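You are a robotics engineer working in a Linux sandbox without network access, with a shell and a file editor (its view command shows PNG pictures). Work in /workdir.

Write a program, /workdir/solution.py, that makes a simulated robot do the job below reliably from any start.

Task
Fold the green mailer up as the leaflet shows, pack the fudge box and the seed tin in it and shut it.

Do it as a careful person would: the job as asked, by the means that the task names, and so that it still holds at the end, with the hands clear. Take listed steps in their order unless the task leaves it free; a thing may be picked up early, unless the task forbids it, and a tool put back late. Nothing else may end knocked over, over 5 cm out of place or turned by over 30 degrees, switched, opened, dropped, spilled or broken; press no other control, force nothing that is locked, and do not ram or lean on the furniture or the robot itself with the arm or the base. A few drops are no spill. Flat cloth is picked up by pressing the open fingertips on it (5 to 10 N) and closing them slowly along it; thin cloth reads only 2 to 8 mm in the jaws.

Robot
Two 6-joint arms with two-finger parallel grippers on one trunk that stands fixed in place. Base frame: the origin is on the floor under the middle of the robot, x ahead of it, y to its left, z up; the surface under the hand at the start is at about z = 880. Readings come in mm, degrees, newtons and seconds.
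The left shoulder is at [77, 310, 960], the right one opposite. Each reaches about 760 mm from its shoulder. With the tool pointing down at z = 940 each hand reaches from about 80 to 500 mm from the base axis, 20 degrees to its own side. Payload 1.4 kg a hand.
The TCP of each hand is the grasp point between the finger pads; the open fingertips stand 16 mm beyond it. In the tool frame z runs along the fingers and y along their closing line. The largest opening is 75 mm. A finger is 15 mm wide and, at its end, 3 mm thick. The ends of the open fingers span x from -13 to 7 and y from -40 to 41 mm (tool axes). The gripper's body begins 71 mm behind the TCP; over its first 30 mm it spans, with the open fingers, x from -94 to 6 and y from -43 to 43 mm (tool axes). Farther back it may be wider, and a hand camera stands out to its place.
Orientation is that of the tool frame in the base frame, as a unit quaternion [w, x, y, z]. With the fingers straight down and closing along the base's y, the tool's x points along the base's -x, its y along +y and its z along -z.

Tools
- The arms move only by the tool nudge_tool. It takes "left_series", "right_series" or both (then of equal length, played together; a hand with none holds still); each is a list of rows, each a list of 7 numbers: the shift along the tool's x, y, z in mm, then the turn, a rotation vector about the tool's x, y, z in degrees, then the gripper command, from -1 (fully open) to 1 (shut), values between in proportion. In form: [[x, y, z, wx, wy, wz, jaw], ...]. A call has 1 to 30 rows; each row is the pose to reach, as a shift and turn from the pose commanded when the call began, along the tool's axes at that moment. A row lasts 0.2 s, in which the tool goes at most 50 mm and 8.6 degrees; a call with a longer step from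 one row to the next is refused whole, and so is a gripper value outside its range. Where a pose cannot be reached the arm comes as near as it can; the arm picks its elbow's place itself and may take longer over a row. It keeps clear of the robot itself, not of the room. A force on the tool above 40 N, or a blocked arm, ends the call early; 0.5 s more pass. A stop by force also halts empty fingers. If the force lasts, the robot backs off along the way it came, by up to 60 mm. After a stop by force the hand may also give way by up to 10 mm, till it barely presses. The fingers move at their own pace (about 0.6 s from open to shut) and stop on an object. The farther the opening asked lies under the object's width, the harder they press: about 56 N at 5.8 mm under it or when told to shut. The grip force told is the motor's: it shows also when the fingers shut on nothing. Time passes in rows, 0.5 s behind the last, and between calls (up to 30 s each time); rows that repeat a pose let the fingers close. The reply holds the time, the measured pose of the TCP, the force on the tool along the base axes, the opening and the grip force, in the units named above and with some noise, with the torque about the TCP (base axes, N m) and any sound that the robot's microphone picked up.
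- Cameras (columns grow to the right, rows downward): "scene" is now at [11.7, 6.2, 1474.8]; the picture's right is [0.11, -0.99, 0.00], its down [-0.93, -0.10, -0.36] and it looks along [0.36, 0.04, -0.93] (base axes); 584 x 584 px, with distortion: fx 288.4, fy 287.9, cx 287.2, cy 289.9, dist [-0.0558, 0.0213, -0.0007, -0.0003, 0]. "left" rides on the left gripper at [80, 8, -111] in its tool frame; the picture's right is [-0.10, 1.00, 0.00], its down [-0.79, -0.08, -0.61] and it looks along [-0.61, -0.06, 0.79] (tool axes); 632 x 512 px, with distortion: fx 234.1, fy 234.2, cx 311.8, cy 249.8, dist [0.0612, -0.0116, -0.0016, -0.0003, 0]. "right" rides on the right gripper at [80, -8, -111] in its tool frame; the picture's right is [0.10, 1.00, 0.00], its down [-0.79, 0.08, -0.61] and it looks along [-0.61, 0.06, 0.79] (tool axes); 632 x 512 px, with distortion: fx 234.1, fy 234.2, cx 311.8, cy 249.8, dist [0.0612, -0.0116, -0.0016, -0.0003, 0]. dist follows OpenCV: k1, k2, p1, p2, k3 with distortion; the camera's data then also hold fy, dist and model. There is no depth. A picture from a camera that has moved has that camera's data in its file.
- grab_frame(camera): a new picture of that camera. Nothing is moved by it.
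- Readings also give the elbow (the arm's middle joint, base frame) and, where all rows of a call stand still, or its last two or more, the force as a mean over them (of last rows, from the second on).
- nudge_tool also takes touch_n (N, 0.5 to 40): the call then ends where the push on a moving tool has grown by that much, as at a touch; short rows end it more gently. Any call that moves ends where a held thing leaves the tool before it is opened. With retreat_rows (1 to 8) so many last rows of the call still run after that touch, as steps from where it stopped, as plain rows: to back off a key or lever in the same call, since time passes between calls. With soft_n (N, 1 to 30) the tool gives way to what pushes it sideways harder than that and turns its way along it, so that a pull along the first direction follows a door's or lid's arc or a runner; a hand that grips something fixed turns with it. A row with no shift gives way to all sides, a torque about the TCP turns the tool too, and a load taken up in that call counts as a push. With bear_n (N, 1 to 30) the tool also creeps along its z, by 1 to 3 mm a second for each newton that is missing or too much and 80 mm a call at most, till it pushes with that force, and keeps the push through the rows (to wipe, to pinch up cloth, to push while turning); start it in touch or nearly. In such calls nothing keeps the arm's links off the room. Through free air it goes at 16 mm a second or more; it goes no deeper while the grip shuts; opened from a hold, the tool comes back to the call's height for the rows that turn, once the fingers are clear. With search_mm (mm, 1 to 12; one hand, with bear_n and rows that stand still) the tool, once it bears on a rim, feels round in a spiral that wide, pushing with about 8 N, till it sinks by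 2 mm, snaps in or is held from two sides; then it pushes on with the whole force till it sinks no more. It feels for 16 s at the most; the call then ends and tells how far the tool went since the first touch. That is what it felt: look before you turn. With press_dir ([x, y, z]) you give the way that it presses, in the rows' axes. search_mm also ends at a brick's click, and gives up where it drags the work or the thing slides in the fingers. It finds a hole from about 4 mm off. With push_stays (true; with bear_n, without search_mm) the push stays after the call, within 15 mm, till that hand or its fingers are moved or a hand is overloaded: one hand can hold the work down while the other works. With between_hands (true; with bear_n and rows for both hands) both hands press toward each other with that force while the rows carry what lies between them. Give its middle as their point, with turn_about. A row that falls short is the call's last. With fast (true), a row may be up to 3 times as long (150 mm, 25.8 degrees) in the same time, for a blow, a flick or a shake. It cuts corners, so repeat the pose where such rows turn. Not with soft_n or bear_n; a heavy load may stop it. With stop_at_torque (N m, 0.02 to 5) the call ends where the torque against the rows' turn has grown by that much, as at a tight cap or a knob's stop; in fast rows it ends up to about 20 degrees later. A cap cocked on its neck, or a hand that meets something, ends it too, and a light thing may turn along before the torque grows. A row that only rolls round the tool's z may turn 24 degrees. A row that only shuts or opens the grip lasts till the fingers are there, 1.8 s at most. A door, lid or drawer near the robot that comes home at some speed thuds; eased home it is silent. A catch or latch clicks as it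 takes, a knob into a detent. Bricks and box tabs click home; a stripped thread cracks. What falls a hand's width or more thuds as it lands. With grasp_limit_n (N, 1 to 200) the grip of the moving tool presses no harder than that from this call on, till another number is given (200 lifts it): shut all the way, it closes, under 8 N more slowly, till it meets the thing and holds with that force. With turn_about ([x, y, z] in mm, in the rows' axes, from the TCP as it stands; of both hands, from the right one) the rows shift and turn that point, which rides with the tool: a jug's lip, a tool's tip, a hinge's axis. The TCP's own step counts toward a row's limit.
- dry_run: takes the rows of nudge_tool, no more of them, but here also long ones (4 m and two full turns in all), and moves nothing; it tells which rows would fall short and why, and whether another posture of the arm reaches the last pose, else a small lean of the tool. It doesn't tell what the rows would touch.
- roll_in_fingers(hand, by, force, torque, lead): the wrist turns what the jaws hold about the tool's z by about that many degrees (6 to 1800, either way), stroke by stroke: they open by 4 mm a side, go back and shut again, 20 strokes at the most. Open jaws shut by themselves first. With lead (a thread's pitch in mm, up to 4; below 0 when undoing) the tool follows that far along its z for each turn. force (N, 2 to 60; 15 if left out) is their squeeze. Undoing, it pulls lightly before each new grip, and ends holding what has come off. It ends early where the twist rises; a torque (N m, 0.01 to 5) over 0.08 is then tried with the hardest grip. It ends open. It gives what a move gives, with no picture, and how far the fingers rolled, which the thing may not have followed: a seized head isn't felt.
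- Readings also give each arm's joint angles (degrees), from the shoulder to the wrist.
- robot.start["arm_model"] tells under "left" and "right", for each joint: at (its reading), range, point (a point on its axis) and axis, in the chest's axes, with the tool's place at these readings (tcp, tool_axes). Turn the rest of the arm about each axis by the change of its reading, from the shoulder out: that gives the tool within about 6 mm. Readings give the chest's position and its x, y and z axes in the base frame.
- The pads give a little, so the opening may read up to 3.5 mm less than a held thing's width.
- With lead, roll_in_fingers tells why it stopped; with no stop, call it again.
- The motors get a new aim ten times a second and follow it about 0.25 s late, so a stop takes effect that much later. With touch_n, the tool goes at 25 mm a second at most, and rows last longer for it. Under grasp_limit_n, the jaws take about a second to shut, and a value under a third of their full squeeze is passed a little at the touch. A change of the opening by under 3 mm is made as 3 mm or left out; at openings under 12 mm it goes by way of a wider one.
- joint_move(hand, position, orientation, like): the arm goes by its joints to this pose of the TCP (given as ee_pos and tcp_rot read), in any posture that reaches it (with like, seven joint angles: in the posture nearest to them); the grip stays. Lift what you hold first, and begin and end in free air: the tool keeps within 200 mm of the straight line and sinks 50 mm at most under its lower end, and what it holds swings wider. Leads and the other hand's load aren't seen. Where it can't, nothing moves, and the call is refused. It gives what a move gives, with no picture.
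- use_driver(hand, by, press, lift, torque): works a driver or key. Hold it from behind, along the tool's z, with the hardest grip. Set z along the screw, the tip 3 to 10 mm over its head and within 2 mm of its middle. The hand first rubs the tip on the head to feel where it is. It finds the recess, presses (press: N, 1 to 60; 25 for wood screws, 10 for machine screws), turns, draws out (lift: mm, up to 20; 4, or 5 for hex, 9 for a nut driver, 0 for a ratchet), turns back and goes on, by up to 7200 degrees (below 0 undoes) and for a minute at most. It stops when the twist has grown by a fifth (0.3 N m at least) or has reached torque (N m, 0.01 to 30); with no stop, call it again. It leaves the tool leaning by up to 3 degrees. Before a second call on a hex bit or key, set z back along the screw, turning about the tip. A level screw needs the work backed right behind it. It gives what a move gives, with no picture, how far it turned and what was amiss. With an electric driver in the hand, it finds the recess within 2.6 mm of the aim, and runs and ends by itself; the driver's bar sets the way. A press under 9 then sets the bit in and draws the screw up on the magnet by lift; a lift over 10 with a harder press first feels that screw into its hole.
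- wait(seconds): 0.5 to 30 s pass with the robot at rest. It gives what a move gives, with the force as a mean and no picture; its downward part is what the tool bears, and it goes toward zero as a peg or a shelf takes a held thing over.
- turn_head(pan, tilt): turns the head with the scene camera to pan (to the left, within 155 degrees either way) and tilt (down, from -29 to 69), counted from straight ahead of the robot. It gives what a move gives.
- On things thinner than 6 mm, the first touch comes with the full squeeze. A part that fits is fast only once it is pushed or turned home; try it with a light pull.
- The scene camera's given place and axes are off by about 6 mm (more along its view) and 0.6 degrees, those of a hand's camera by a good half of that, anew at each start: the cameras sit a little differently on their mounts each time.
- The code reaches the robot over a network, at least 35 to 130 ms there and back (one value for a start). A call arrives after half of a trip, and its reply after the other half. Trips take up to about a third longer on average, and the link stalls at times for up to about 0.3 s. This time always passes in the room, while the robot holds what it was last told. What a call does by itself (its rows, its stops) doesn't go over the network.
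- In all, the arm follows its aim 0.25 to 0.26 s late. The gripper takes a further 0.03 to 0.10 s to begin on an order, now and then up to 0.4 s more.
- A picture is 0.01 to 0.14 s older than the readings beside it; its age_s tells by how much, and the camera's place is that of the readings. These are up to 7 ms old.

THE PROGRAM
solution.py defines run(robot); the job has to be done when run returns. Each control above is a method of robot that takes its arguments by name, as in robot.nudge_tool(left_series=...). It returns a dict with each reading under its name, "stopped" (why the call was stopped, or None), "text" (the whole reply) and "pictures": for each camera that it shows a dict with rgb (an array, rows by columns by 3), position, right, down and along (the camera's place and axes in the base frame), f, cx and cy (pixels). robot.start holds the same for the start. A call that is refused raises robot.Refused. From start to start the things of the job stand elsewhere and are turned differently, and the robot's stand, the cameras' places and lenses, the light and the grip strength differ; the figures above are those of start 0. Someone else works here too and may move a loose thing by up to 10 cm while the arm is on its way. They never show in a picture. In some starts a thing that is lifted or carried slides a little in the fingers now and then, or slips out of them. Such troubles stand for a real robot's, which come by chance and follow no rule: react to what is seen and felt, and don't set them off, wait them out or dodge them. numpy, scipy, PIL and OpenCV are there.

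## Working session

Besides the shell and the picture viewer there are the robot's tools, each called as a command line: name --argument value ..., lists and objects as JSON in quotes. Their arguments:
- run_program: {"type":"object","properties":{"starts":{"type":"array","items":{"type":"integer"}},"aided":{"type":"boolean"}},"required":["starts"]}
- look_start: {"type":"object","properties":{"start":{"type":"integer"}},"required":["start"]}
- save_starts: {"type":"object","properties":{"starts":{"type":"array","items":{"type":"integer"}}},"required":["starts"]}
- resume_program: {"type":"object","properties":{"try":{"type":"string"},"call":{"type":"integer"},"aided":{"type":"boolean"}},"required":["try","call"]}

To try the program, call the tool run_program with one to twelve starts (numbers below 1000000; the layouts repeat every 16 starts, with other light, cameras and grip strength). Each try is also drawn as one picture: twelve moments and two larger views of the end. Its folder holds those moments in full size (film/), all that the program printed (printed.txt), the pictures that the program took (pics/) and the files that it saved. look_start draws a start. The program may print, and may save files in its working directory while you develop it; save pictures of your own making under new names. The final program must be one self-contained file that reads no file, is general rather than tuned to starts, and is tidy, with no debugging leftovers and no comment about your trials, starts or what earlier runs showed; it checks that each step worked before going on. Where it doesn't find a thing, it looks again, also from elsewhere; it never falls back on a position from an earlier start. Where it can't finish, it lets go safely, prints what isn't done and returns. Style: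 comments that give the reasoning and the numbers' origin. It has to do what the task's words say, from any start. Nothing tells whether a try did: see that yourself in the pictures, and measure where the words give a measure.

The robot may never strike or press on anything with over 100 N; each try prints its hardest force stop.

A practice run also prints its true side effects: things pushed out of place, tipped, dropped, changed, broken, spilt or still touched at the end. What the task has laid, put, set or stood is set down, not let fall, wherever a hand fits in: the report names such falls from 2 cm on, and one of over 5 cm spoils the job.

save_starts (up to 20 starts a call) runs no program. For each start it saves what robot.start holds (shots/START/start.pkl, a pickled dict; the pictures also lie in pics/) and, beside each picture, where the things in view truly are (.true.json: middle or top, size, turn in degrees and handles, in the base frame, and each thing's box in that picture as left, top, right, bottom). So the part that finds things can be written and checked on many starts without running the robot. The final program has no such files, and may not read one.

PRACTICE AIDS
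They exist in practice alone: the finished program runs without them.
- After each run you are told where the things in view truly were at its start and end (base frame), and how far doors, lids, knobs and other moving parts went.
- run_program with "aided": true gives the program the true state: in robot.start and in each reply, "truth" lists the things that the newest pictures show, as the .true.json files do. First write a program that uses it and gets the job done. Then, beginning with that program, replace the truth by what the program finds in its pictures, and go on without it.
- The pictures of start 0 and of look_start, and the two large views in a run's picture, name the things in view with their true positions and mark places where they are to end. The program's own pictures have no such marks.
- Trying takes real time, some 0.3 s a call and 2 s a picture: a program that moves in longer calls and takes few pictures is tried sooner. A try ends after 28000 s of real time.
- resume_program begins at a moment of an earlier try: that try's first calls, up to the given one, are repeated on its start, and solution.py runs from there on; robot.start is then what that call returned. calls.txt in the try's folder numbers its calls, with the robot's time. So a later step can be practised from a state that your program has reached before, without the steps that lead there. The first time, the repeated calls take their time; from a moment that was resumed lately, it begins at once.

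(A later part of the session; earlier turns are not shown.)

```bash
cd /workdir/dev; for f in vis.py setup.py lab.py geo.py plan.py steps.py; do echo "------ $f"; cat $f; done
```

```text
------ vis.py

import cv2
from scipy.ndimage import map_coordinates, gaussian_filter
from scipy.optimize import least_squares

CARD = 2.9

def make_panels():
    def both(half): return half + [(-u, v) for u, v in half[::-1]]
    P = {'base': (None, None, None, both([(108.4, -66.5), (108.4, 66.5)]), ()),
         'front': ('base', (0, -66.5), (-1, 0), both([(10.5, -131), (105, -131), (105, -66.5)]), (0, 4)),
         'back': ('base', (0, 66.5), (1, 0), both([(105, 66.5), (105, 131.5)]), ()),
         'lid': ('back', (0, 131.5), (1, 0), both([(97.3, 131.5), (97.3, 261.5)]), ()),
         'flap': ('lid', (0, 261.5), (1, 0), both([(91.7, 261.5), (91.7, 301), (86, 315), (71, 322)]), (0, 3, 6))}
    for side, s in (('L', -1), ('R', 1)):
        half = {'front ear': ('front', 105, [(105, -129.3), (143, -126.3), (167, -112.7), (167, -69.7), (105, -69.7)], (0, 1, 2, 3)),
                'back ear': ('back', 105, [(105, 69.7), (167, 69.7), (167, 113), (143, 126.7), (105, 129.6)], (0, 1, 2, 3)),
                'outer': ('base', 108.4, [(108.4, -67.6), (173.4, -67.6), (173.4, 67.6), (108.4, 67.6)], (0, 2)),
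                'top': ('outer ' + side, 173.4, [(173.4, -63.3), (180, -63.3), (180, 63.3), (173.4, 63.3)], ()),
                'inner': ('top ' + side, 180, [(180, -63), (243.2, -60.4), (243.2, 60.4), (180, 63)], (0, 1, 2)),
                'wing': ('lid', 97.3, [(97.3, 135.3), (112, 139.7), (125.2, 149.7), (136, 162.5), (152.5, 189.5), (152.5, 236.7), (97.3, 255.6)], (0, 1, 2, 3, 4, 5))}
        for name, (parent, u, outline, cut) in half.items():
            P[name + ' ' + side] = (parent, (s * u, 0), (0, -s), [(s * a, b) for a, b in outline], cut)
    return P
PANELS = make_panels()

def frames(angles):
    F = {}
    for name, (parent, pivot, axis, _, _) in PANELS.items():
        if parent is None: F[name] = np.eye(4); continue
        R = rotv([*axis, 0], angles.get(name, 0.)); p = np.array([*pivot, 0.])
        F[name] = F[parent] @ pose(R, p - R @ p)
    return F

def apply(T, X):
    return np.asarray(X, float) @ T[:3, :3].T + T[:3, 3]

def flat_edges(step=5):
    """points on the flat blank's cut edges (top face), with their outward normals"""
    P, N = [], []
    lines = []
    for name, (_, _, _, poly, cut) in PANELS.items():
        poly = np.array(poly, float)
        lines += [(poly[i], poly[(i + 1) % len(poly)], poly.mean(0)) for i in cut]
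    for su in (-1, 1):
        for sv in (-1, 1):
            lines += [(np.array([su * u, sv * 21.5]), np.array([su * u, sv * 49]), np.array([su * c, 0])) for u, c in ((99.4, 0), (104.4, 200))]
    for a, b, inner in lines:
        L = np.linalg.norm(b - a); n = np.array([b[1] - a[1], a[0] - b[0]]) / L; n *= np.sign(n @ (a - inner))
        for t in np.linspace(3, L - 3, max(2, int(L / step))):
            p = a + (b - a) * t / L
            if abs(p[0]) > 243 and 20 < abs(p[1]) < 50: continue
            P.append([*p, CARD / 2]); N.append([*n, 0])
    return np.array(P), np.array(N)
FLAT = flat_edges()

class View:
    def __init__(s, pic):
        s.rgb = pic['rgb']; s.pic = pic
        U, _, V = np.linalg.svd(np.array([pic['right'], pic['down'], pic['along']], float).T)
        s.told = pose(U @ V, pic['position']); s.T = s.told
        s.K = np.array([[pic['f'], 0, pic['cx']], [0, pic['fy'], pic['cy']], [0, 0, 1.]]); s.dist = np.array(pic['dist'], float)
        f = s.rgb.astype(np.float32)
        s.green = gaussian_filter((f[..., 1] - f[..., 0]) / (f[..., 1] + f[..., 0] + 20), 0.6)
    def project(s, X, T=None):
        T = s.T if T is None else T
        c = (np.asarray(X, float) - T[:3, 3]) @ T[:3, :3]
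        z = np.maximum(c[..., 2], 1e-3); x, y = c[..., 0] / z, c[..., 1] / z
        k1, k2, p1, p2, k3 = s.dist; r2 = np.minimum(x * x + y * y, 4)
        g = 1 + r2 * (k1 + r2 * (k2 + r2 * k3))
        return np.stack([s.K[0, 0] * (x * g + 2 * p1 * x * y + p2 * (r2 + 2 * x * x)) + s.K[0, 2],
                         s.K[1, 1] * (y * g + p1 * (r2 + 2 * y * y) + 2 * p2 * x * y) + s.K[1, 2]], -1)
    def sample(s, image, X, outside=0.):
        px = s.project(X).astype(np.float32)
        return cv2.remap(image, px[..., 0], px[..., 1], cv2.INTER_LINEAR, borderValue=outside)
    def edges(s, a, n, reach):
        """green-to-wood steps along the image normals n from the pixels a"""
        t = np.arange(-reach - 3, reach + 3.01, 0.5); q = a[:, None] + n[:, None] * t[None, :, None]
        v = map_coordinates(s.green, [q[..., 1], q[..., 0]], order=1, cval=np.nan)
        ok = (v[:, :-12] > 0.08) & (np.minimum(v[:, 12:], v[:, 9:-3]) < -0.045)
        d = np.nan_to_num(np.where(ok, v[:, 4:-8] - v[:, 8:-4], 0)); t = t[6:-6]
        k = (d * (1 - 0.3 * np.abs(t) / reach)).argmax(1); r = np.arange(len(a))
        good = (d[r, k] > 0.05) & (k > 0) & (k < len(t) - 1); k = np.clip(k, 1, len(t) - 2)
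        bend = d[r, k - 1] - 2 * d[r, k] + d[r, k + 1]
        off = t[k] + 0.5 * np.clip(0.5 * (d[r, k - 1] - d[r, k + 1]) / np.where(np.abs(bend) > 1e-9, bend, 1), -.5, .5)
        return a + n * off[:, None], good

def flat_pose(x, y, yaw, z):
    return pose(rotv([0, 0, 1], yaw), [x, y, z])

def yaw_of(T):
    return np.degrees(np.arctan2(T[1, 0], T[0, 0]))

def search_blank(view, z, centre, half, yaws, cell=4.):
    """best match of the flat blank's shape in the picture laid on the table: (score, pose)"""
    n = int((half + 360) / cell); g = np.arange(-n, n + 1) * cell
    X, Y = np.meshgrid(centre[0] + g, centre[1] + g)
    seen = view.sample(view.green, np.stack([X, Y, 0 * X + z], -1))
    seen = (seen > 0.08).astype(np.float32) - (seen < -0.06)
    m = int(360 / cell); best = (-1, None)
    for yaw in yaws:
        shape = np.zeros((2 * m + 1, 2 * m + 1), np.uint8); R = rotv([0, 0, 1], yaw)[:2, :2]
        for _, _, _, poly, _ in PANELS.values():
            cv2.fillPoly(shape, [np.round((np.array(poly) @ R.T / cell + m) * 16).astype(np.int32)], 1, shift=4)
        mask = 2. * shape - cv2.dilate(shape, np.ones((15, 15)))
        score = cv2.matchTemplate(seen, mask.astype(np.float32), cv2.TM_CCORR) / np.abs(mask).sum()
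        _, top, _, (i, j) = cv2.minMaxLoc(score)
        if top > best[0]: best = (top, flat_pose(centre[0] + g[i + m], centre[1] + g[j + m], yaw, z))
    return best

def match_flat(view, M, T, reach):
    X = apply(M, FLAT[0]); N = FLAT[1] @ M[:3, :3].T
    a = view.project(X, T); t = view.project(X + np.cross(N, [0, 0, 1]), T) - a
    n = np.stack([t[:, 1], -t[:, 0]], 1) / (np.linalg.norm(t, axis=1, keepdims=True) + 1e-9)
    n *= np.sign(((view.project(X + N, T) - a) * n).sum(1))[:, None]
    e, good = view.edges(a, n, reach)
    good &= (X - T[:3, 3]) @ T[:3, 2] > 30
    return FLAT[0][good], e[good], n[good]

def fit_camera(view, M, T, reaches=(14, 8, 4, 3)):
    """the camera's pose relative to the flat blank at M, beginning from T; also the matches"""
    x = np.zeros(6)
    for reach in reaches:
        P, e, n = match_flat(view, M, T @ dT(x), reach); X = apply(M, P)
        miss = lambda x: np.concatenate([((view.project(X, T @ dT(x)) - e) * n).sum(1), x / [15, 15, 15, 4, 4, 4]])
        fit = least_squares(miss, x, loss='cauchy', f_scale=max(reach / 5, 0.5)); x = fit.x
    keep = np.abs(fit.fun[:-6]) < 1.2
    return T @ dT(x), (P[keep], e[keep], n[keep])

TIPS = np.array([[5, -40.25, 15], [5, 40.25, 15]])

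def find_tips(views, mount):
    colour = np.mean([np.abs(v.rgb[..., 1].astype(np.float32) - v.rgb[..., 0]) for v in views], 0); out = []
    for a in views[0].project(TIPS, mount):
        x0, y0 = np.round(a).astype(int) - 16
        w = cv2.resize(colour[y0:y0 + 33, x0:x0 + 33], None, fx=4, fy=4, interpolation=cv2.INTER_LINEAR)
        _, lab = cv2.connectedComponents((w < 0.5 * (np.percentile(w, 5) + np.percentile(w, 70))).astype(np.uint8))
        ys, xs = np.nonzero(lab == np.bincount(lab[lab > 0]).argmax())
        out.append([x0 + (xs[ys < ys.min() + 8].mean() + .5) / 4 - .5, y0 + ys.min() / 4 - .5])
    return np.array(out)

def mount_of(hand):
    s = SIDE[hand]
    U, _, V = np.linalg.svd(np.array([[-0.0975 * s, -0.7873, -0.6088], [0.9952, -0.0768 * s, -0.06 * s], [0.0005 * s, -0.6118, 0.791]]))
    return pose(U @ V, [80.5, 7.7 * s, -111.3])

def arm_base(hand, x):
    B = pose(np.eye(3), [60, 300 * SIDE[hand], 920])
    return B @ dT(x) @ inv(B)

CAL_PRIOR = np.array([1, 1.5, 1.5, 2, 2, 2] + [2, 2, 2, .35, .35, .35] + [3, 3, 3, .8, .8, .5])

def calibrate(shots, M, scene):
    """shots: hand -> [(view, joint angles, told mount)]"""
    obs = {}
    for h, lst in shots.items():
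        obs[h] = []
        for view, q, mount in lst:
            _, found = search_blank(view, M[2, 3], M[:2, 3], 70, yaw_of(M) + np.arange(-8, 8.1, 2))
            T, match = fit_camera(view, M, M @ inv(found) @ view.T)
            print('   view', h, len(match[0]))
            if len(match[0]) > 40: obs[h].append((view, q, mount, match))
    tips = {h: find_tips([s[0] for s in lst], lst[0][2]) for h, lst in shots.items()}
    Ts, sm = fit_camera(scene, M, scene.told)
    def unpack(x):
        return {h: (x[18 * i:18 * i + 6], x[18 * i + 6:18 * i + 12], x[18 * i + 12:18 * i + 18]) for i, h in enumerate(SIDE)}, \
            flat_pose(M[0, 3] + x[42], M[1, 3] + x[43], yaw_of(M) + x[44], M[2, 3] + x[45]), scene.told @ dT(x[36:42])
    def miss(x):
        cal, Mx, Tscene = unpack(x)
        out = [x / np.concatenate([CAL_PRIOR, CAL_PRIOR, [4, 4, 6, .5, .5, .5], [50, 50, 10, 30]])]
        for h in SIDE:
            for view, q, mount, (P, e, n) in obs[h]:
                T = arm_base(h, cal[h][2]) @ fk(h, q + cal[h][0]) @ mount @ dT(cal[h][1])
                out.append(((view.project(apply(Mx, P), T) - e) * n).sum(1) / 2.)
            view, _, mount = shots[h][0]
            out.append((view.project(TIPS, mount @ dT(cal[h][1])) - tips[h]).ravel() / 0.6)
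        out.append(((scene.project(apply(Mx, sm[0]), Tscene) - sm[1]) * sm[2]).sum(1) / 1.5)
        return np.concatenate(out)
    fit = least_squares(miss, np.zeros(46))
    print('   calibration rms', 2 * np.sqrt(np.mean(fit.fun[46:] ** 2)))
    return unpack(fit.x)
------ setup.py

DOWN = np.diag([-1., 1, -1])
VIEWS = [[4, 40, 100, 63, 65, 29], [-15, 54, 67, 64, 50, 63], [34, 10, 147, -20, 83, -22], [20, 51, 69, 78, 60, -85]]
MIRROR = np.diag([1., -1, 1, 1])

def mirrored(T):
    return MIRROR @ T @ MIRROR

def swing(b, **goals):
    """free-air move by the joints, both arms together"""
    q = {h: (ik(h, b.cmd[h])[0], ik(h, b.told(h, g[0] if isinstance(g, tuple) else g))[0]) for h, g in goals.items()}
    for n in range(2, 60):
        t = (1 - np.cos(np.pi * np.arange(n + 1) / n)) / 2; t = 0.6 * t + 0.4 * np.arange(n + 1) / n
        way = {h: [fk(h, a + (c - a) * u) for u in t] for h, (a, c) in q.items()}
        if all(np.linalg.norm(B[:3, 3] - A[:3, 3]) < 75 and np.linalg.norm(rvec(A[:3, :3].T @ B[:3, :3])) < 20 for w in way.values() for A, B in zip(w, w[1:])): break
    jaw = {h: g[1] if isinstance(g, tuple) else b.jaw[h] for h, g in goals.items()}
    return b.rows({h: [(T, jaw[h]) for T in w[1:]] for h, w in way.items()}, fast=True)

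PARK = {'left': pose(DOWN, [300, 480, 970]), 'right': pose(DOWN, [270, -380, 980])}

def look_flat(b, z=741.45):
    v = View(b.snap('scene')[0])
    sc, M = search_blank(v, z, [400, 150], 350, np.arange(-180, 180, 5), cell=8.)
    sc, M = search_blank(v, z, M[:2, 3], 30, yaw_of(M) + np.arange(-4, 4.1, 1), cell=3.)
    print('   blank', sc, M[:3, 3], yaw_of(M))
    return v, M

def setup(b, goal):
    b.cal = {h: (np.zeros(6),) * 3 for h in SIDE}
    swing(b, left=PARK['left'], right=PARK['right'])
    v, M = look_flat(b)
    if goal is not None:
        G = goal(M)
        grip = pose(np.array([[0, 1, 0], [-1, 0, 0], [0, 0, 1.]]) @ np.diag([1., -1, -1]), [0, 0, 17.5])
        up = lambda T, d: pose(np.eye(3), [0, 0, d]) @ T
        swing(b, left=up(M @ grip, 35))
        b.go(left=[up(M @ grip, -15)], step=5, touch_n=6); b.say('touch')
        dz = b.at('left')[2, 3] - (M @ grip)[2, 3] - 6
        b.go(left=[up(M @ grip, dz), up(G @ grip, dz)], step=12, turn=4); b.say('dragged')
        b.go(left=[up(G @ grip, 10), up(G @ grip, 60)]); swing(b, left=PARK['left'])
        v, M = look_flat(b); print('   wanted', G[:3, 3], yaw_of(G))
    shots = {h: [] for h in SIDE}
    for q in VIEWS:
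        T = pose(np.eye(3), [0, M[1, 3] * 0.6, 0]) @ fk('left', q); U = pose(np.eye(3), [0, M[1, 3] * 0.6, 0]) @ mirrored(fk('left', q))
        for k in range(30):
            if ik('right', U)[1] > 4: break
            U = pose(np.eye(3), [-5, -5, 0]) @ U
        swing(b, left=T, right=U); b.say('view')
        for h in SIDE:
            view = View(b.snap(h)[0]); shots[h].append((view, ik(h, view.told @ inv(mount_of(h)))[0], mount_of(h)))
    b.cal, M, b.scene = calibrate(shots, M, v)
    print('CAL', {h: [c.round(2).tolist() for c in b.cal[h]] for h in SIDE}, M[:3, 3].round(2).tolist(), round(yaw_of(M), 2), (inv(v.told) @ b.scene).round(5).tolist())
    return M
------ lab.py

def mailer(b):
    m = b.truth['green mailer']
    return flat_pose(m['centre'][0], m['centre'][1], m['yaw'], 740.)
def sind(a): return np.sin(np.radians(a))
def cosd(a): return np.cos(np.radians(a))
def ftip(R, p, y=0., x=0.):
    """tool pose that puts the point (x, y, 16) of the tool at p"""
    return pose(R, np.asarray(p, float) - R @ [x, y, 16])
def where(b, h, M, y=0., x=0.):
    return (inv(M) @ b.at(h) @ [x, y, 16, 1])[:3]
KQ = np.array([330, 330, 190, 20, 13, 10.])
def loaded(h, T, F, p):
    """the pose to command so that the hand, at T, pushes with F (N) at the point p"""
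    q = ik(h, T)[0]; _, P, A = fk(h, q, True)
    return fk(h, q + np.degrees(np.cross(A, (p - P) / 1000) @ F / KQ))
def J(w): return 1 - 2 * w / 75
class Frame:
    def __init__(s, M): s.M = M
    def __call__(s, h, p, z, x, y=0., F=None, w=None):
        T = s.M @ ftip(tool(z, np.array(x, float)), p, y)
        if F is not None: T = loaded(h, T, s.M[:3, :3] @ F, apply(s.M, p))
        return T if w is None else (T, J(w))
U, V, Z = np.eye(3)
def about(p, axis, deg):
    R = rotv(axis, deg); p = np.asarray(p, float)
    return pose(R, p - R @ p)
def push(h, T, F):
    return loaded(h, T, np.asarray(F, float), apply(T, [0, 0, 12]))
def orient(lu, lv, az):
    """tool pointing along (tan lu, tan lv, -1), its x towards the azimuth az (0: +u, 90: +v) before the lean"""
    z = unit([np.tan(np.radians(lu)), np.tan(np.radians(lv)), -1]); ax = np.cross(-Z, z)
    R = rotv(ax, np.degrees(np.arccos(-z[2]))) if np.linalg.norm(ax) > 1e-9 else np.eye(3)
    return R @ tool(-Z, np.array([cosd(az), sind(az), 0]))
def P(h, M, p, o, F=None, y=0., w=None):
    T = M @ ftip(orient(*o), p, y)
    if F is not None: T = loaded(h, T, M[:3, :3] @ F, apply(M, p))
    return T if w is None else (T, J(w))
def back(T, d, up=0): return pose(np.eye(3), [0, 0, up]) @ T @ pose(np.eye(3), [0, 0, -d])
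OTHER = {'left': 'right', 'right': 'left'}
class Side:
    """poses of one hand at the box M, written with a = distance outward on that hand's own side"""
    def __init__(s, h, M): s.h, s.M = h, M
    def __call__(s, p, o, F=None, y=0., w=None):
        R = orient(*o) if isinstance(o, tuple) else o
        T = ftip(R, [-p[0], p[1], p[2]], y); flip = np.diag([-SIDE[s.h], 1., 1])
        if s.h == 'right': T = np.diag([-1., 1, 1, 1]) @ T @ np.diag([1., -1, 1, 1])
        T = s.M @ T
        if F is not None: T = loaded(s.h, T, s.M[:3, :3] @ flip @ F, apply(s.M, flip @ p))
        return T if w is None else (T, J(w))
------ geo.py
def hand_points(h, T, w=0.):
    """spheres for a hand with opening w: (name, centre, radius)"""
    s = SIDE[h]; L = []
    for sy in (-1, 1):
        for z, xs, t in ((14.5, (4, -5), 1.5), (0, (3, -10), 3), (-20, (1, -19), 5), (-40, (-2, -15, -28), 8), (-58, (-5, -22, -38), 11)):
            L += [('finger', (x, sy * (w / 2 + t), z), t) for x in xs]
    Y = max(43, w / 2 + 25)
    L += [('rack', (x, y, -83), 13) for x in np.linspace(-81, -7, 5) for y in np.linspace(-Y + 13, Y - 13, 5)]
    L += [('rack', (x, y, z), 5) for x in (-89, -66, -44, -22, 1) for y in (-Y + 5, 0, Y - 5) for z in (-76, -96)]
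    L += [('body', (-44, 0, z), 31) for z in (-105, -125, -145)] + [('camera', (87, 8 * s, -121), 22)] + [('mount', (x, 0, -135), 10) for x in (0, 20, 40, 60)]
    P = fk(h, ik(h, T)[0], True)[1]
    return [n for n, _, _ in L] + ['wrist', 'wrist4'] + ['fore'] * 4, np.vstack([apply(T, [p for _, p, _ in L]), P[4], P[3]] + [P[3] + (P[2] - P[3]) * t for t in (.2, .4, .6, .8)]), np.array([r for _, _, r in L] + [45, 70, 38, 38, 38, 38])
from scipy.spatial import cKDTree
def panel_cloud(step=4):
    out = {}
    for p, (_, _, _, poly, _) in PANELS.items():
        poly = np.array(poly, np.float32); lo, hi = poly.min(0), poly.max(0)
        g = [(x, y, 1.45) for x in np.linspace(lo[0], hi[0], int((hi[0] - lo[0]) / step) + 2) for y in np.linspace(lo[1], hi[1], int((hi[1] - lo[1]) / step) + 2) if cv2.pointPolygonTest(poly, (float(x), float(y)), True) > -0.5]
        out[p] = np.array(g)
    return out
CLOUD = panel_cloud()
def arm_pts(h, T):
    q = ik(h, T)[0]; s = SIDE[h]; az = np.radians(-s * q[0]); e = np.array([np.cos(az), np.sin(az), 0])
    P4 = T[:3, 3] - 44 * T[:3, 0] - 166.3 * T[:3, 2]; pitch = q[1] + q[2] + q[3] - 90
    P3 = P4 - 74 * (e * cosd(pitch) - Z * sind(pitch)); P2 = np.array([60, 300 * s, 960]) + e * (20 + 264 * sind(q[1])) + Z * 264 * cosd(q[1])
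    return np.array([P4, P3] + [P3 + (P2 - P3) * t for t in (.2, .4, .6, .8)])
_own = {}
def own(h, w):
    if (h, w) not in _own:
        T = pose(DOWN, [350, 300 * SIDE[h], 900]); n, X, r = hand_points(h, T, w); _own[h, w] = (np.array(n), apply(inv(T), X[:-6]), r)
    return _own[h, w]

NAMES = {'front wall': 'front', 'back wall': 'back', 'lid': 'lid', 'tuck flap': 'flap'}
for w, c in (('left', 'L'), ('right', 'R')):
    NAMES.update({f'{w} front ear': 'front ear ' + c, f'{w} back ear': 'back ear ' + c, f'{w} outer wall': 'outer ' + c, f'{w} wall top': 'top ' + c, f'{w} inner wall': 'inner ' + c, f'{w} lid wing': 'wing ' + c})
def sweep(h, Ts, ws, M, ang, lim=4):
    F = frames(ang); pts = np.vstack([apply(F[k], CLOUD[k]) for k in F]); lab = [k for k in F for _ in CLOUD[k]]; tree = cKDTree(pts); out = {}
    for i, (T, w) in enumerate(zip(Ts, ws)):
        n, X, r = own(h, float(round(w / 5) * 5)); X = apply(inv(M), np.vstack([apply(T, X), arm_pts(h, T)])); d, k = tree.query(X); d = d - r - 1
        for a in np.nonzero(d < lim)[0]:
            key = n[a] + '/' + lab[k[a]]
            if d[a] < out.get(key, (99,))[0]: out[key] = (int(d[a]), i)
        for a in np.nonzero((X[:, 2] - r < lim) & (n != 'finger'))[0]: out[n[a] + '/table'] = (int(X[a, 2] - r[a]), i)
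    return out
------ plan.py

def fk_many(hand, Q):
    """tool poses (n, 4, 4) and points of the six joints (n, 6, 3) for rows of joint angles"""
    s = SIDE[hand]; Q = np.radians(np.asarray(Q, float) - [0, 0, 90, 0, 90, 0])
    pts = np.array([[60, 300*s, 919.1], [80, 300*s, 960], [80, 300*s, 1224], [325, 300*s, 1284], [399, 300*s, 1284], [434.3, 300*s, 1284]])
    axs = np.array([[0, 0, -s], [0, 1, 0], [0, 1, 0], [0, 1, 0], [0, 0, s], [-s, 0, 0]], float)
    T = np.tile(np.eye(4), (len(Q), 1, 1)); P = []
    for p, a, q in zip(pts, axs, Q.T):
        P.append(T[:, :3, :3] @ p + T[:, :3, 3]); K = np.cross(np.eye(3), a)
        S = np.tile(np.eye(4), (len(Q), 1, 1))
        S[:, :3, :3] += np.sin(q)[:, None, None] * K + (1 - np.cos(q))[:, None, None] * (K @ K); S[:, :3, 3] = p - S[:, :3, :3] @ p
        T = T @ S
    return T @ pose(np.array([[0, 0, 1], [0, 1, 0], [-1, 0, 0.]]), [565.3, 300*s, 1240]), np.stack(P, 1)

def balls(hand, Q, w, load=()):
    own = [(x, sy * (w / 2 + t), z, t + 5) for sy in (-1, 1) for x, z, t in ((-1, 10, 2), (-4, -6, 4), (-9, -24, 8), (-16, -46, 12))]
    own += [(x, y, -84, 19) for x in (-79, -56, -32, -9) for y in (-29, 0, 29)] + [(-44, 0, -115, 33), (-44, 0, -145, 33), (87, 8 * SIDE[hand], -121, 24), (10, 0, -135, 12), (45, 0, -135, 14)] + list(load)
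    own = np.array(own, float); T, P = fk_many(hand, Q)
    arm = [P[:, 4], P[:, 3]] + [P[:, 3] + (P[:, 2] - P[:, 3]) * t for t in (.2, .4, .6, .8)]
    return np.concatenate([own[:, :3] @ T[:, :3, :3].transpose(0, 2, 1) + T[:, None, :3, 3], np.stack(arm, 1)], 1), np.concatenate([own[:, 3], [40, 45, 38, 38, 38, 38]])

def to_block(X, lo, hi):
    return np.linalg.norm(np.maximum(np.maximum(lo - X, X - hi), 0), axis=-1)

def plan(hand, q0, q1, w, cloud, other, load=(), margin=28):
    tree = cKDTree(cloud); Xo, ro = other; Xo = Xo[0]; rng = np.random.default_rng(0)
    span = np.array([7, 7, 6, 5, 3.5, 2.5])
    def trace(via, step):
        pts = np.vstack([q0, via, q1]); L = np.concatenate([[0], np.cumsum(np.linalg.norm(np.diff(pts, axis=0) * span, axis=1) + 1e-6)])
        t = np.linspace(0, L[-1], int(L[-1] / step) + 3)
        return np.stack([np.interp(t, L, c) for c in pts.T], 1), L[-1]
    def gaps(Q):
        X, r = balls(hand, Q, w, load)
        d = np.minimum(tree.query(X, distance_upper_bound=90)[0], X[..., 2] - 752)
        d = np.minimum(d, to_block(X, [-81, -420, 873], np.array([145, 420, 893])) - 25)
        d = np.minimum(d, to_block(X, [-999, -999, 0], np.array([999, -470, 960])))
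        d = np.minimum(d, (np.linalg.norm(X[:, :, None] - Xo[::2], axis=3) - ro[::2]).min(2) - 25)
        return d - r
    ends = gaps(np.array([q0, q1]))
    def cost(via):
        Q, L = trace(via, 22); away = np.linspace(0, L, len(Q))[:, None] * 0.2
        want = np.minimum(margin, np.minimum(ends[0] + away, ends[1] + away[::-1]))
        short = np.maximum(want - gaps(Q), 0).max(1)
        return L + (short ** 2).sum() * 2, short.max()
    via = q0 + np.outer([.2, .5, .8], q1 - q0); best, short = cost(via); A, B = fk_many(hand, [q0, q1])[0]
    for i in range(1200):
        if short < 4 and (i == 0 or i > 330): break
        if i % 400 < 120:
            stations = np.sort(rng.choice([0, .25, .5, .75, 1], 3)); offsets = rng.uniform([-130, -60, 0], [40, 60, 150]) * rng.random((3, 1))
            trial = np.array([ik(hand, pose(np.eye(3), d) @ between(A, B, t))[0] for t, d in zip(stations, offsets)])
        else:
            pts = np.vstack([q0, via, q1])
            move = rng.normal(size=6) * rng.choice([12, 35, 90]) / span if i % 2 else ((pts[:-2] + pts[2:]) / 2 - via) * rng.random(6)
            trial = via + move * rng.choice([0, .5, 1], size=(3, 1))
        trial = np.clip(trial, LO + 4, HI - 4); c, sh = cost(trial)
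        if c < best: via, best, short = trial, c, sh
    return trace(via, 4)[0], short

def travel(b, h, goal, load=(), ang=None):
    T, jaw = goal if isinstance(goal, tuple) else (goal, b.jaw[h]); o = OTHER[h]; t0 = time.time()
    F = frames(ang or {NAMES[k]: a for k, a in b.ang.items() if k in NAMES}); M = mailer(b)
    cloud = np.vstack([apply(M @ F[k], CLOUD[k][::3]) for k in F])
    w = max(b.r[h + '_width'], 37.5 * (1 - jaw))
    Q, short = plan(h, ik(h, b.aim(h))[0], ik(h, T)[0], w, cloud, balls(o, [ik(o, b.at(o))[0]], b.r[o + '_width']), load)
    Ts = b.base(h) @ np.eye(4); Ts = fk_many(h, Q)[0]
    c = np.concatenate([[0], np.cumsum([max(np.linalg.norm(B[:3, 3] - A[:3, 3]) / 70, np.linalg.norm(rvec(A[:3, :3].T @ B[:3, :3])) / 17) for A, B in zip(Ts, Ts[1:])])])
    n = int(c[-1] * 1.25) + 2; t = np.arange(1, n + 1) / n; t = 0.45 * (1 - np.cos(np.pi * t)) / 2 + 0.55 * t
    rows = [(b.told(h, Ts[min(np.searchsorted(c, u * c[-1] - 1e-9), len(Ts) - 1)]), jaw) for u in t]
    if short > 4 or time.time() - t0 > 2: print('   travel', h, n, 'short', round(short), 'cpu', round(time.time() - t0, 1))
    if short > 18: raise ValueError('no way')
    return b.rows({h: rows}, fast=True)
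------ steps.py

PINCH = (28, 3, 180); SPOT = [75, -68, 30]
def pinch(b, h, M, other={}):
    H = Side(h, M)
    swing(b, **{h: (H([105, -71, 88], PINCH), J(40))}, **other)
    b.go(**{h: [H(SPOT, PINCH), H(SPOT, PINCH, w=0)]}, step=25, hold=2); b.say('pinched', M, [h])
EARS = {('left', 1): (30, 22, -15), ('left', -1): (35, 0, -15), ('right', 1): (45, 25, 150), ('right', -1): (40, 0, 195)}
def ear_pose(H, sg, th, wall, r=50, off=7, F=0.):
    d = np.array([cosd(th), -sg * sind(th), 0]); n = np.array([sind(th), sg * cosd(th), 0]); T = about([0, sg * 66.5, 1.5], U, sg * (wall - 90))
    return H(apply(T, np.array([105, sg * 66.5, 20]) + r * d + off * n), EARS[H.h, sg], -F * T[:3, :3] @ n)
def ears(b, h, M, hold=7, bw=73):
    H = Side(h, M)
    swing(b, **{h: (H([215, 30, 50], EARS[h, 1]), 1)})
    for sg in (1, -1):
        E = lambda t, *a, **k: ear_pose(H, sg, t, bw if sg > 0 else 88, *a, **k)
        b.go(**{h: [E(-18, 88), E(-18)] + [E(t, F=1 + t / 160) for t in range(5, 166, 20)]}, step=45, turn=8, hold=hold); b.say('ear', M, [h])
        b.go(**{h: [E(t) for t in (135, 105, 75)] + [H([190, -20, 45], EARS[h, -1])]}, step=45, turn=8); b.say('released', M, [h])
def ear_grip(h, M, wall, ear, r=44, up=0., lean=38, out=0.):
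    c = 'L' if h == 'left' else 'R'; s = -SIDE[h]; F = frames({'back': wall, 'back ear ' + c: ear})['back ear ' + c]
    R = tool([-s * sind(lean), -cosd(lean), 0], np.array([s, 0, 0.]))
    return M @ pose(np.eye(3), [0, 0, 1.45]) @ F @ back(ftip(R, [s * (105 + r), 66.5 + 44, out]), up)
class Wall:
    def __init__(s, h, M): s.H = Side(h, M)
    def one(s, c, lam, F=(0, 0), w=0.): return s.H([c[0], -15, c[1]], rotv(V, -lam) @ orient(0, 12, -90), [F[0], 0, F[1]], w=w)
    def jaws(s, I, O, F):
        I, O = np.array(I, float), np.array(O, float)
        return s.one((I + O) / 2, np.degrees(np.arctan2(I[1] - O[1], O[0] - I[0])), F, np.linalg.norm(I - O))
def raise_side(b, h, M, roll=7, z=6, press=8, lean=10):
    W = Wall(h, M); o = OTHER[h]
    A = b.at(o); A[2, 3] += 1; A0 = A; A = M @ about([0, -66.5, 1.5], U, lean) @ inv(M) @ A
    swing(b, **{h: W.one((268, z + 30), 52)})
    b.go(**{h: [W.one((265, z), 52)], o: [M @ about([108 * SIDE[h], 0, 0], V, roll * SIDE[h]) @ inv(M) @ A]}, step=30, hold=1); b.say('rolled', M)
    b.go(**{h: [W.one((222, z), 52)]})
    arc = lambda t, r=112: (108.4 + r * cosd(t) + 4 * sind(t), 1.5 + r * sind(t) - 4 * cosd(t))
    b.go(**{o: [loaded(o, A, [0, 0, -press], A[:3, 3])], h: [W.one(arc(t), 52 - max(t - 70, 0) / 4, (-sind(t), cosd(t))) for t in (12 + z / 3, 28, 42, 56, 70, 85, 98)]}, step=30); b.say('side up', M, [h])
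    b.go(**{h: [W.jaws((73, 100), (118, 56), (-1.5, -1))], o: [loaded(o, M @ about([0, -66.5, 1.5], U, -0.4 * lean) @ inv(M) @ A0, [0, 0, -5], A[:3, 3])]}, step=12); b.say('half', M, [h])
def roll_over(b, h, M):
    W = Wall(h, M)
    b.go(**{h: [W.jaws(I, O, F) for I, O, F in (((58, 76), (111, 43), (0, -2)), ((55, 58), (111, 33), (0, -2)))]}, step=16); b.say('over', M, [h])
    b.go(**{h: [W.jaws(I, O, F) for I, O, F in (((57, 38), (111, 22), (0, -1)), ((72, 17), (111, 13), (0, 0)))] + [W.one((99, 10), -2, w=30)]}, step=16, hold=1); b.say('down', M, [h])
    b.go(**{h: [W.one((102, 10), 0, w=0)]}, hold=3); b.say('squeezed', M, [h])
    b.go(**{h: [W.one((105, 11), 0, w=0)] * 2 + [W.one((105, 9), 0, (0, -11), w=0)]}, step=6, hold=1, grasp_limit_n=7); b.say('pressed', M, [h])
    b.go(**{h: [W.one((105, 8), 0, w=30), W.one((105, 25), 0, w=30)]}, step=10, hold=1, grasp_limit_n=200); b.say('opened', M, [h])
def lift(T, d): return pose(np.eye(3), [0, 0, d]) @ T
def pack(b, h, M, name, u):
    t = b.truth[name]; R = orient(0, 28, -90); load = [(x, 0, 12 - 0.5 * x, 32) for x in (-30, 0, 30)]
    G = max((flat_pose(*t['centre'][:2], t['yaw'] + f - 90, t['foot_top_z'][0]) @ ftip(R, [0, 0, 5]) for f in (0, 180)), key=lambda T: ik(h, T)[1])
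    travel(b, h, (back(G, 40, 30), -1)); b.snap(h)
    b.go(**{h: [lift(G, 25), G]}, step=25, hold=1); b.say('at item', hands=[h]); print('   wanted', apply(G, [0, 0, 16]))
    b.go(**{h: [(G, 1)]}, grasp_limit_n=9); b.say('gripped', hands=[h]); print(b.r[h + '_finger_force'])
    b.go(**{h: [lift(G, 60)]}, step=30); b.snap(h)
    G = M @ ftip(R, [u, 2, 3 + 6])
    travel(b, h, lift(G, 75), load); b.snap(h)
    b.go(**{h: [lift(G, 15), lift(G, -1)]}, step=20, hold=1); b.say('set', M, [h])
    b.go(**{h: [(lift(G, -1), J(63))] * 2}, grasp_limit_n=200)
    b.go(**{h: [back(G, 20, 50)]}, step=30); b.snap(h); b.say('packed', M, [h]); print(apply(inv(mailer(b)), b.truth[name]['centre']), b.truth[name]['yaw'], b.truth[name]['tilt'])
def onlid(a, s, d, lid=0): return apply(frames({'back': 89, 'lid': lid})['lid'], [-a, 131.5 + s, d]) * [-1, 1, 1] + [0, 0, 1.45]
def onflap(a, lid, flap, d, off): return apply(frames({'back': 89, 'lid': lid, 'flap': flap})['flap'], [a, 261.5 + d, -off]) + [0, 0, 1.45]
def pinch_flap(b, h, M):
    H = Side(h, M); G = H(onflap(60, 0, 0, 25, 0), (50, 0, 0))
    travel(b, h, (back(G, 60), J(50))); b.go(**{h: [G, (G, 1)]}, step=25, hold=2); b.say('flap pinched', M, [h])
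FORK = {'right': (75, 30, 190), 'left': (55, 10, 0)}
def fork(b, h, M):
    H = Side(h, M); o = FORK[h]; G = lambda a, d, w=62: H(onlid(a, 62, d), o, w=w)
    travel(b, h, G(175, -48))
    b.go(**{h: [G(140, -48), G(130, -10), G(100, 8)]}, step=18); b.say('wing 90', M, [h])
    b.go(**{h: [G(68, 8)]}, step=12); b.say('wing 135', M, [h])
    b.go(**{h: [G(68, 2, 0)]}, hold=3); b.say('wing flat', M, [h])
def straddle(H, lid, flap, lu, r=40, az=180):
    A, B = onlid(0, 130 - r, -1.5, lid), onflap(0, lid, flap, r, 1.5)
    return H((A + B) / 2, rotv(U, lid + flap / 2 - 90) @ orient(lu, 0, az), w=np.linalg.norm(A - B))
def on_lid(H, lid, lv, lu, w, s=90, off=0, F=None, az=180):
    return H(onlid(0, s, -1.5 - off, lid) - w / 2 * np.array([0, cosd(lv), sind(lv)]), rotv(U, lv) @ orient(lu, 0, az), F, w=w)
def on_corner(H, lid, flap, lu, w, off=0, F=None, d=14):
    lv = 15 - lid / 4
    return H(onflap(0, lid, flap, d, 1.5) + [0, w / 2 * cosd(lv), off + w / 2 * sind(lv)], rotv(U, lv) @ orient(lu, 0, 180), F, w=w)
```

```bash
cd /workdir/dev; cat e37.py; echo; echo ----; cat off.py; cat lg; ls ../runs | tail -20; ls ../runs/047_start0; ls ../runs/047_start0/pics | head -12; du -sh ../runs; df -h /workdir | tail -1
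```

```text
def run(robot):
    b = Bot(robot, {h: (np.zeros(6),) * 3 for h in SIDE}); rng = np.random.default_rng(int(abs(b.r['left_ee_pos'][0]) * 10)); log = []
    def shot(c, tag):
        b.snap(c); log.append((c, tag, b.n, {k: v for k, v in b.r.items() if k not in ('pictures', 'text', 'arm_model', 'truth')}, dict(b.cmd))); pickle.dump(log, open('shots.pkl', 'wb'))
    M = mailer(b); b.ang = {}
    for h in SIDE: travel(b, h, PARK[h])
    shot('scene', 'start')
    for h in SIDE:
        H = Side(h, flat_pose(390, 120 if h == 'left' else 90, -90, 740)); n = 0
        while n < 14:
            T = H(rng.uniform([-40, -90, 60], [200, 90, 150]), (rng.uniform(0, 60), rng.uniform(-15, 40), rng.uniform(-200, 20)))
            if ik(h, T)[1] < 12 or gap_to_plate(h, T)[0] < 75 or (balls(h, [ik(h, T)[0]], 75)[0][0, :, 2] - balls(h, [ik(h, T)[0]], 75)[1]).min() < 785: continue
            C = T @ mount_of(h); X = apply(inv(C), apply(M, FLAT[0])); px = X[:, :2] / np.maximum(X[:, 2:], 1) * 234
            if ((abs(px[:, 0]) < 300) & (px[:, 1] > -240) & (px[:, 1] < -20 + abs(px[:, 0]) * .4) & (X[:, 2] > 30) & (np.linalg.norm(X, axis=1) < 520)).sum() < 110: continue
            try: travel(b, h, (T, -1 if n % 3 else 1))
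            except ValueError: continue
            b.call('wait', seconds=0.5); shot(h, 'view'); n += 1
        for lu in (0, 35):
            T = max((Side(h, M)([a, 0, 35], (lu, lv, az)) for a in (30, 80) for lv in (0, 10) for az in (180, 210, 240)), key=lambda T: min(ik(h, T)[1], gap_to_plate(h, T)[0] - 60, 25) + (T[0, 0] < 0))
            if ik(h, T)[1] < 3: continue
            try: travel(b, h, (lift(T, 15), 1))
            except ValueError: continue
            b.go(**{h: [lift(T, -8)]}, step=10)
            b.go(**{h: [lift(T, -62)]}, step=3, touch_n=8); shot(h, 'touch'); b.say('touch', M, [h])
            b.go(**{h: [lift(b.at(h), 50)]})
        travel(b, h, PARK[h])
    shot('scene', 'end')

----
# offline helpers: same code as the robot's, printing to the terminal
STATE = None
for f in ['kin.py', 'clear.py', 'mot.py', 'vis.py', 'setup.py', 'lab.py', 'geo.py', 'plan.py']: exec(open('/workdir/dev/' + f).read())
print = builtins.print
def chk(h, Ts, other=None):
    q = np.array([ik(h, T)[0] for T in Ts]); m = min(ik(h, T)[1] for T in Ts)
    low = min((hull(h, T)[0][2:, 2] - hull(h, T)[1][2:]).min() for T in Ts) - 740
    pl = min(gap_to_plate(h, T)[0] for T in Ts)
    g = None if other is None else min(gap_between(*((T, other) if h == 'left' else (other, T)))[0] for T in Ts)
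    return m, low, pl, g, np.abs(np.diff(q, axis=0)).max() if len(q) > 1 else 0
def load(run, n=None):
    R = pickle.load(open(f'/workdir/runs/{run}/recs.pkl', 'rb')); return R if n is None else R[n]
class Fake:
    cal = CAL0; base = Bot.base; true = Bot.true; told = Bot.told
def at(r, h): return Fake().true(h, pose(quat2R(r[h + '_tcp_rot']), r[h + '_ee_pos']))
def panel_dist(poly, X):
    poly = np.array(poly, np.float32)
    d = np.array([max(0, -cv2.pointPolygonTest(poly, (float(x), float(y)), True)) for x, y, _ in X])
    return np.hypot(d, X[:, 2] - 1.45) - 1.45
def touches(h, T, M, ang, w=0., lim=8, skip=()):
    names, X, r = hand_points(h, T, w); out = {}
    for p, F in frames(ang).items():
        d = panel_dist(PANELS[p][3], apply(inv(M @ F), X)) - r
        for n, x in zip(names, d):
            if x < lim and (n, p) not in skip: out[n + '/' + p] = min(out.get(n + '/' + p, 99), int(round(x)))
    for n, x in zip(names, X[:, 2] - r - 740):
        if x < lim and n != 'finger': out[n + '/table'] = min(out.get(n + '/table', 99), int(x))
    return out
class Stage:
    def __init__(s, p, ang, free=(), w=0., y=0., other=None, cond=None):
        s.p, s.w, s.y, s.other, s.cond = np.array(p, float), w, y, other, cond; F = frames(ang)
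        s.all = cKDTree(np.vstack([apply(F[k], CLOUD[k]) for k in F])); s.rest = cKDTree(np.vstack([apply(F[k], CLOUD[k]) for k in F if k not in free]))
    def parts(s, h, R, M):
        T = M @ ftip(R, s.p, s.y); m = ik(h, T)[1]
        if m < 0: return dict(joint=2 * m - 50)
        n, X, r = own(h, s.w); A = arm_pts(h, T); X = np.vstack([apply(T, X), A]); Xm = apply(inv(M), X); f = n == 'finger'
        d = np.minimum(s.all.query(Xm[~f])[0] - 1.5, Xm[~f, 2]) - r[~f]; k = d.argmin()
        out = {'joint': 1.5 * m, n[~f][k]: d[k], 'finger': (s.rest.query(Xm[f])[0] - r[f]).min() + 6}
        rr = np.minimum(r, 35)
        out['plate'] = (np.linalg.norm(np.maximum(np.abs(X - [32, 0, 883]) - [113, 420, 10], 0), axis=1) - rr).min() - 45
        if s.other is not None:
            o = 'left' if h == 'right' else 'right'; key = M.tobytes()
            if getattr(s, 'key', None) != key: s.key = key; To = M @ s.other; _, Xo, ro = own(o, 0.); s.Xo = np.vstack([apply(To, Xo), arm_pts(o, To)]); s.ro = np.minimum(ro, 35)
            out['arm'] = (np.linalg.norm(X[:, None] - s.Xo, axis=2) - rr[:, None] - s.ro).min() - 45
        if s.cond: out['cond'] = s.cond(R)
        return out
def score(h, R, stages, Ms, floor=-99):
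    best = 99
    for M in Ms:
        for s in stages:
            best = min(best, min(s.parts(h, R, M).values()))
            if best < floor: return best
    return best
def search(h, stages, Ms, lus=range(-70, 71, 10), lvs=range(-70, 71, 10), azs=range(-180, 180, 15), top=6):
    res = []; floor = -30
    for lu in lus:
        for lv in lvs:
            for az in azs:
                sc = score(h, orient(lu, lv, az), stages, Ms, floor)
                if sc >= floor: res.append((int(round(sc)), lu, lv, az)); floor = max(floor, sc - 8)
    res.sort(reverse=True)
    for r in res[:top]:
        worst = {}
        for M in Ms:
            for i, s in enumerate(stages):
                for k, v in s.parts(h, orient(*r[1:]), M).items():
                    if v < worst.get(k, (99,))[0]: worst[k] = (int(v), i)
        print(r, ' '.join(f'{k}:{v[0]}@{v[1]}' for k, v in worst.items() if v[0] < r[0] + 12))
    return res
MS = [flat_pose(355, 110, -90, 740), flat_pose(355, 160, -90, 740)]
def chain(h, stages, Ms, lus, lvs, azs, cost=0.03, maxstep=45):
    """best orientation per stage, with limited turns between stages"""
    G = [(a, b, c) for a in lus for b in lvs for c in azs]; Rs = np.array([orient(*g) for g in G])
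    S = [np.array([score(h, R, [s], Ms, -5) for R in Rs]) for s in stages]
    keep = [np.nonzero(x > -5)[0] for x in S]; val = np.minimum(S[0][keep[0]], 30); trav = np.zeros(len(val)); back = []
    for i in range(1, len(stages)):
        A, B = Rs[keep[i - 1]], Rs[keep[i]]; ang = np.degrees(np.arccos(np.clip((np.einsum('aij,bij->ab', A, B) - 1) / 2, -1, 1)))
        v = np.minimum(val[:, None], S[i][keep[i]][None]); t = trav[:, None] + ang; tot = np.where(ang <= maxstep, v - cost * t, -999)
        k = tot.argmax(0); r = np.arange(len(k)); val = np.where(tot[k, r] > -900, v[k, r], -999); trav = t[k, r]; back.append(k)
    j = (val - cost * trav).argmax(); path = [j]
    for k in back[::-1]: path.append(k[path[-1]])
    for i, j in enumerate(path[::-1]): print(i, G[keep[i][j]], int(S[i][keep[i][j]]), min(stages[i].parts(h, Rs[keep[i][j]], Ms[0]).items(), key=lambda kv: kv[1])[0])
MS = [flat_pose(385, 100, -90, 740), flat_pose(385, 150, -90, 740)]
#!/bin/bash
d=${1:-$(ls -d /workdir/runs/* | tail -1)}; echo $d; cat $d/log.txt | sed -E 's/ [A-Z]+=-?[01]\.[0-9]//g' | sed -E "s/ [LR](BE|FE|OW)=(89|90)\.[0-9]//g; s/ [LR]IW=(9[7-9]|100)\.[0-9]//g; s/ [LR]WT=(79|8[0-2])\.[0-9]//g" | cut -c1-300
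039_start0
040_start0
041_start0
042_start0
043_start0
044_start0
045_start0
046_start0
047_start0
047_start1
047_start10
047_start12
047_start13
047_start2
047_start3
047_start4
047_start5
047_start6
047_start7
047_start8
calls.txt
film
film.png
log.txt
pics
printed.txt
recs.pkl
shots.pkl
solution.py
state.pkl
000_left.json
000_left.png
000_right.json
000_right.png
000_scene.json
000_scene.png
003_scene.json
003_scene.png
006_left.json
006_left.png
010_left.json
010_left.png
582M	../runs
/dev/vda        252G  2.1G   80G   3% /
```

```bash
cd /workdir/dev; cat mont.py; ls ../runs/047_start3/pics/*.png | tr '\n' ' ' | sed 's#../runs/047_start3/pics/##g'; cat ../runs/047_start3/pics/006_left.json; echo; cat ../runs/047_start3/log.txt | head; python3 mont.py ../v/m.png 3 0.8 $(ls ../runs/047_start3/pics/*.png | sed -n '4p;5p;6p;7p;19p;22p')
```

```text
import sys
from PIL import Image, ImageDraw
out=sys.argv[1]; cols=int(sys.argv[2]); sc=float(sys.argv[3]); fs=sys.argv[4:]
ims=[Image.open(f).convert('RGB') for f in fs]
w=int(max(i.width for i in ims)*sc); h=int(max(i.height for i in ims)*sc)
rows=(len(ims)+cols-1)//cols
W=Image.new('RGB',(w*cols,h*rows))
for k,(im,f) in enumerate(zip(ims,fs)):
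    im=im.resize((int(im.width*sc),int(im.height*sc)),Image.LANCZOS)
    ImageDraw.Draw(im).text((3,3),f.split('/')[-1],fill=(255,0,255))
    W.paste(im,(w*(k%cols),h*(k//cols)))
W.save(out)
000_left.png 000_right.png 000_scene.png 003_scene.png 006_left.png 010_left.png 013_left.png 017_left.png 020_left.png 024_left.png 027_left.png 031_left.png 034_left.png 038_left.png 041_left.png 045_left.png 048_left.png 052_left.png 057_left.png 063_left.png 069_right.png 072_right.png 076_right.png 079_right.png 083_right.png 086_right.png 090_right.png 093_right.png 097_right.png 100_right.png 104_right.png 108_right.png 111_right.png 115_right.png 120_right.png 126_right.png 129_scene.png {"position": [295.5, 299.4, 924.0], "right": [-0.5071, 0.4077, -0.7593], "down": [0.5198, 0.8474, 0.108], "along": [0.6875, -0.3399, -0.6417], "f": 234.1, "cx": 311.8, "cy": 249.8, "fy": 234.2, "dist": [0.0612, -0.0116, -0.0016, -0.0003, 0], "model": "radial", "age_s": 0.084}
   >> ["stopped in row 11 (left hand): the force on the tool changed by as much as was asked; the commanded pose now lies on the row's line, as far along as the tool got"]
[49 51.9] touch l:[-30.5   0.1   3.7] d[0. 0. 0.] F[0 1 3] w0.0 M[331, 84, 741] -59.0 0 
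   >> ["stopped in row 5 (left hand): the force on the tool changed by as much as was asked; the commanded pose now lies on the row's line, as far along as the tool got"]
[54 57.4] touch l:[-30.   -0.4  17.9] d[0. 0. 0.] F[-1  0  3] w0.0 M[331, 84, 741] -59.0 0 
   >> ["stopped in row 12 (right hand): the force on the tool changed by as much as was asked; the commanded pose now lies on the row's line, as far along as the tool got"]
[102 110.8] touch r:[28.1 -1.9  4.6] d[0. 0. 0.] F[ 0 -1  2] w0.0 M[331, 84, 741] -59.0 0 
   >> ["stopped in row 11 (right hand): the force on the tool changed by as much as was asked; the commanded pose now lies on the row's line, as far along as the tool got"]
[107 117.8] touch r:[29.2  0.8  6.2] d[0. 0. 0.] F[1 5 3] w0.0 M[331, 84, 741] -59.0 0 
```

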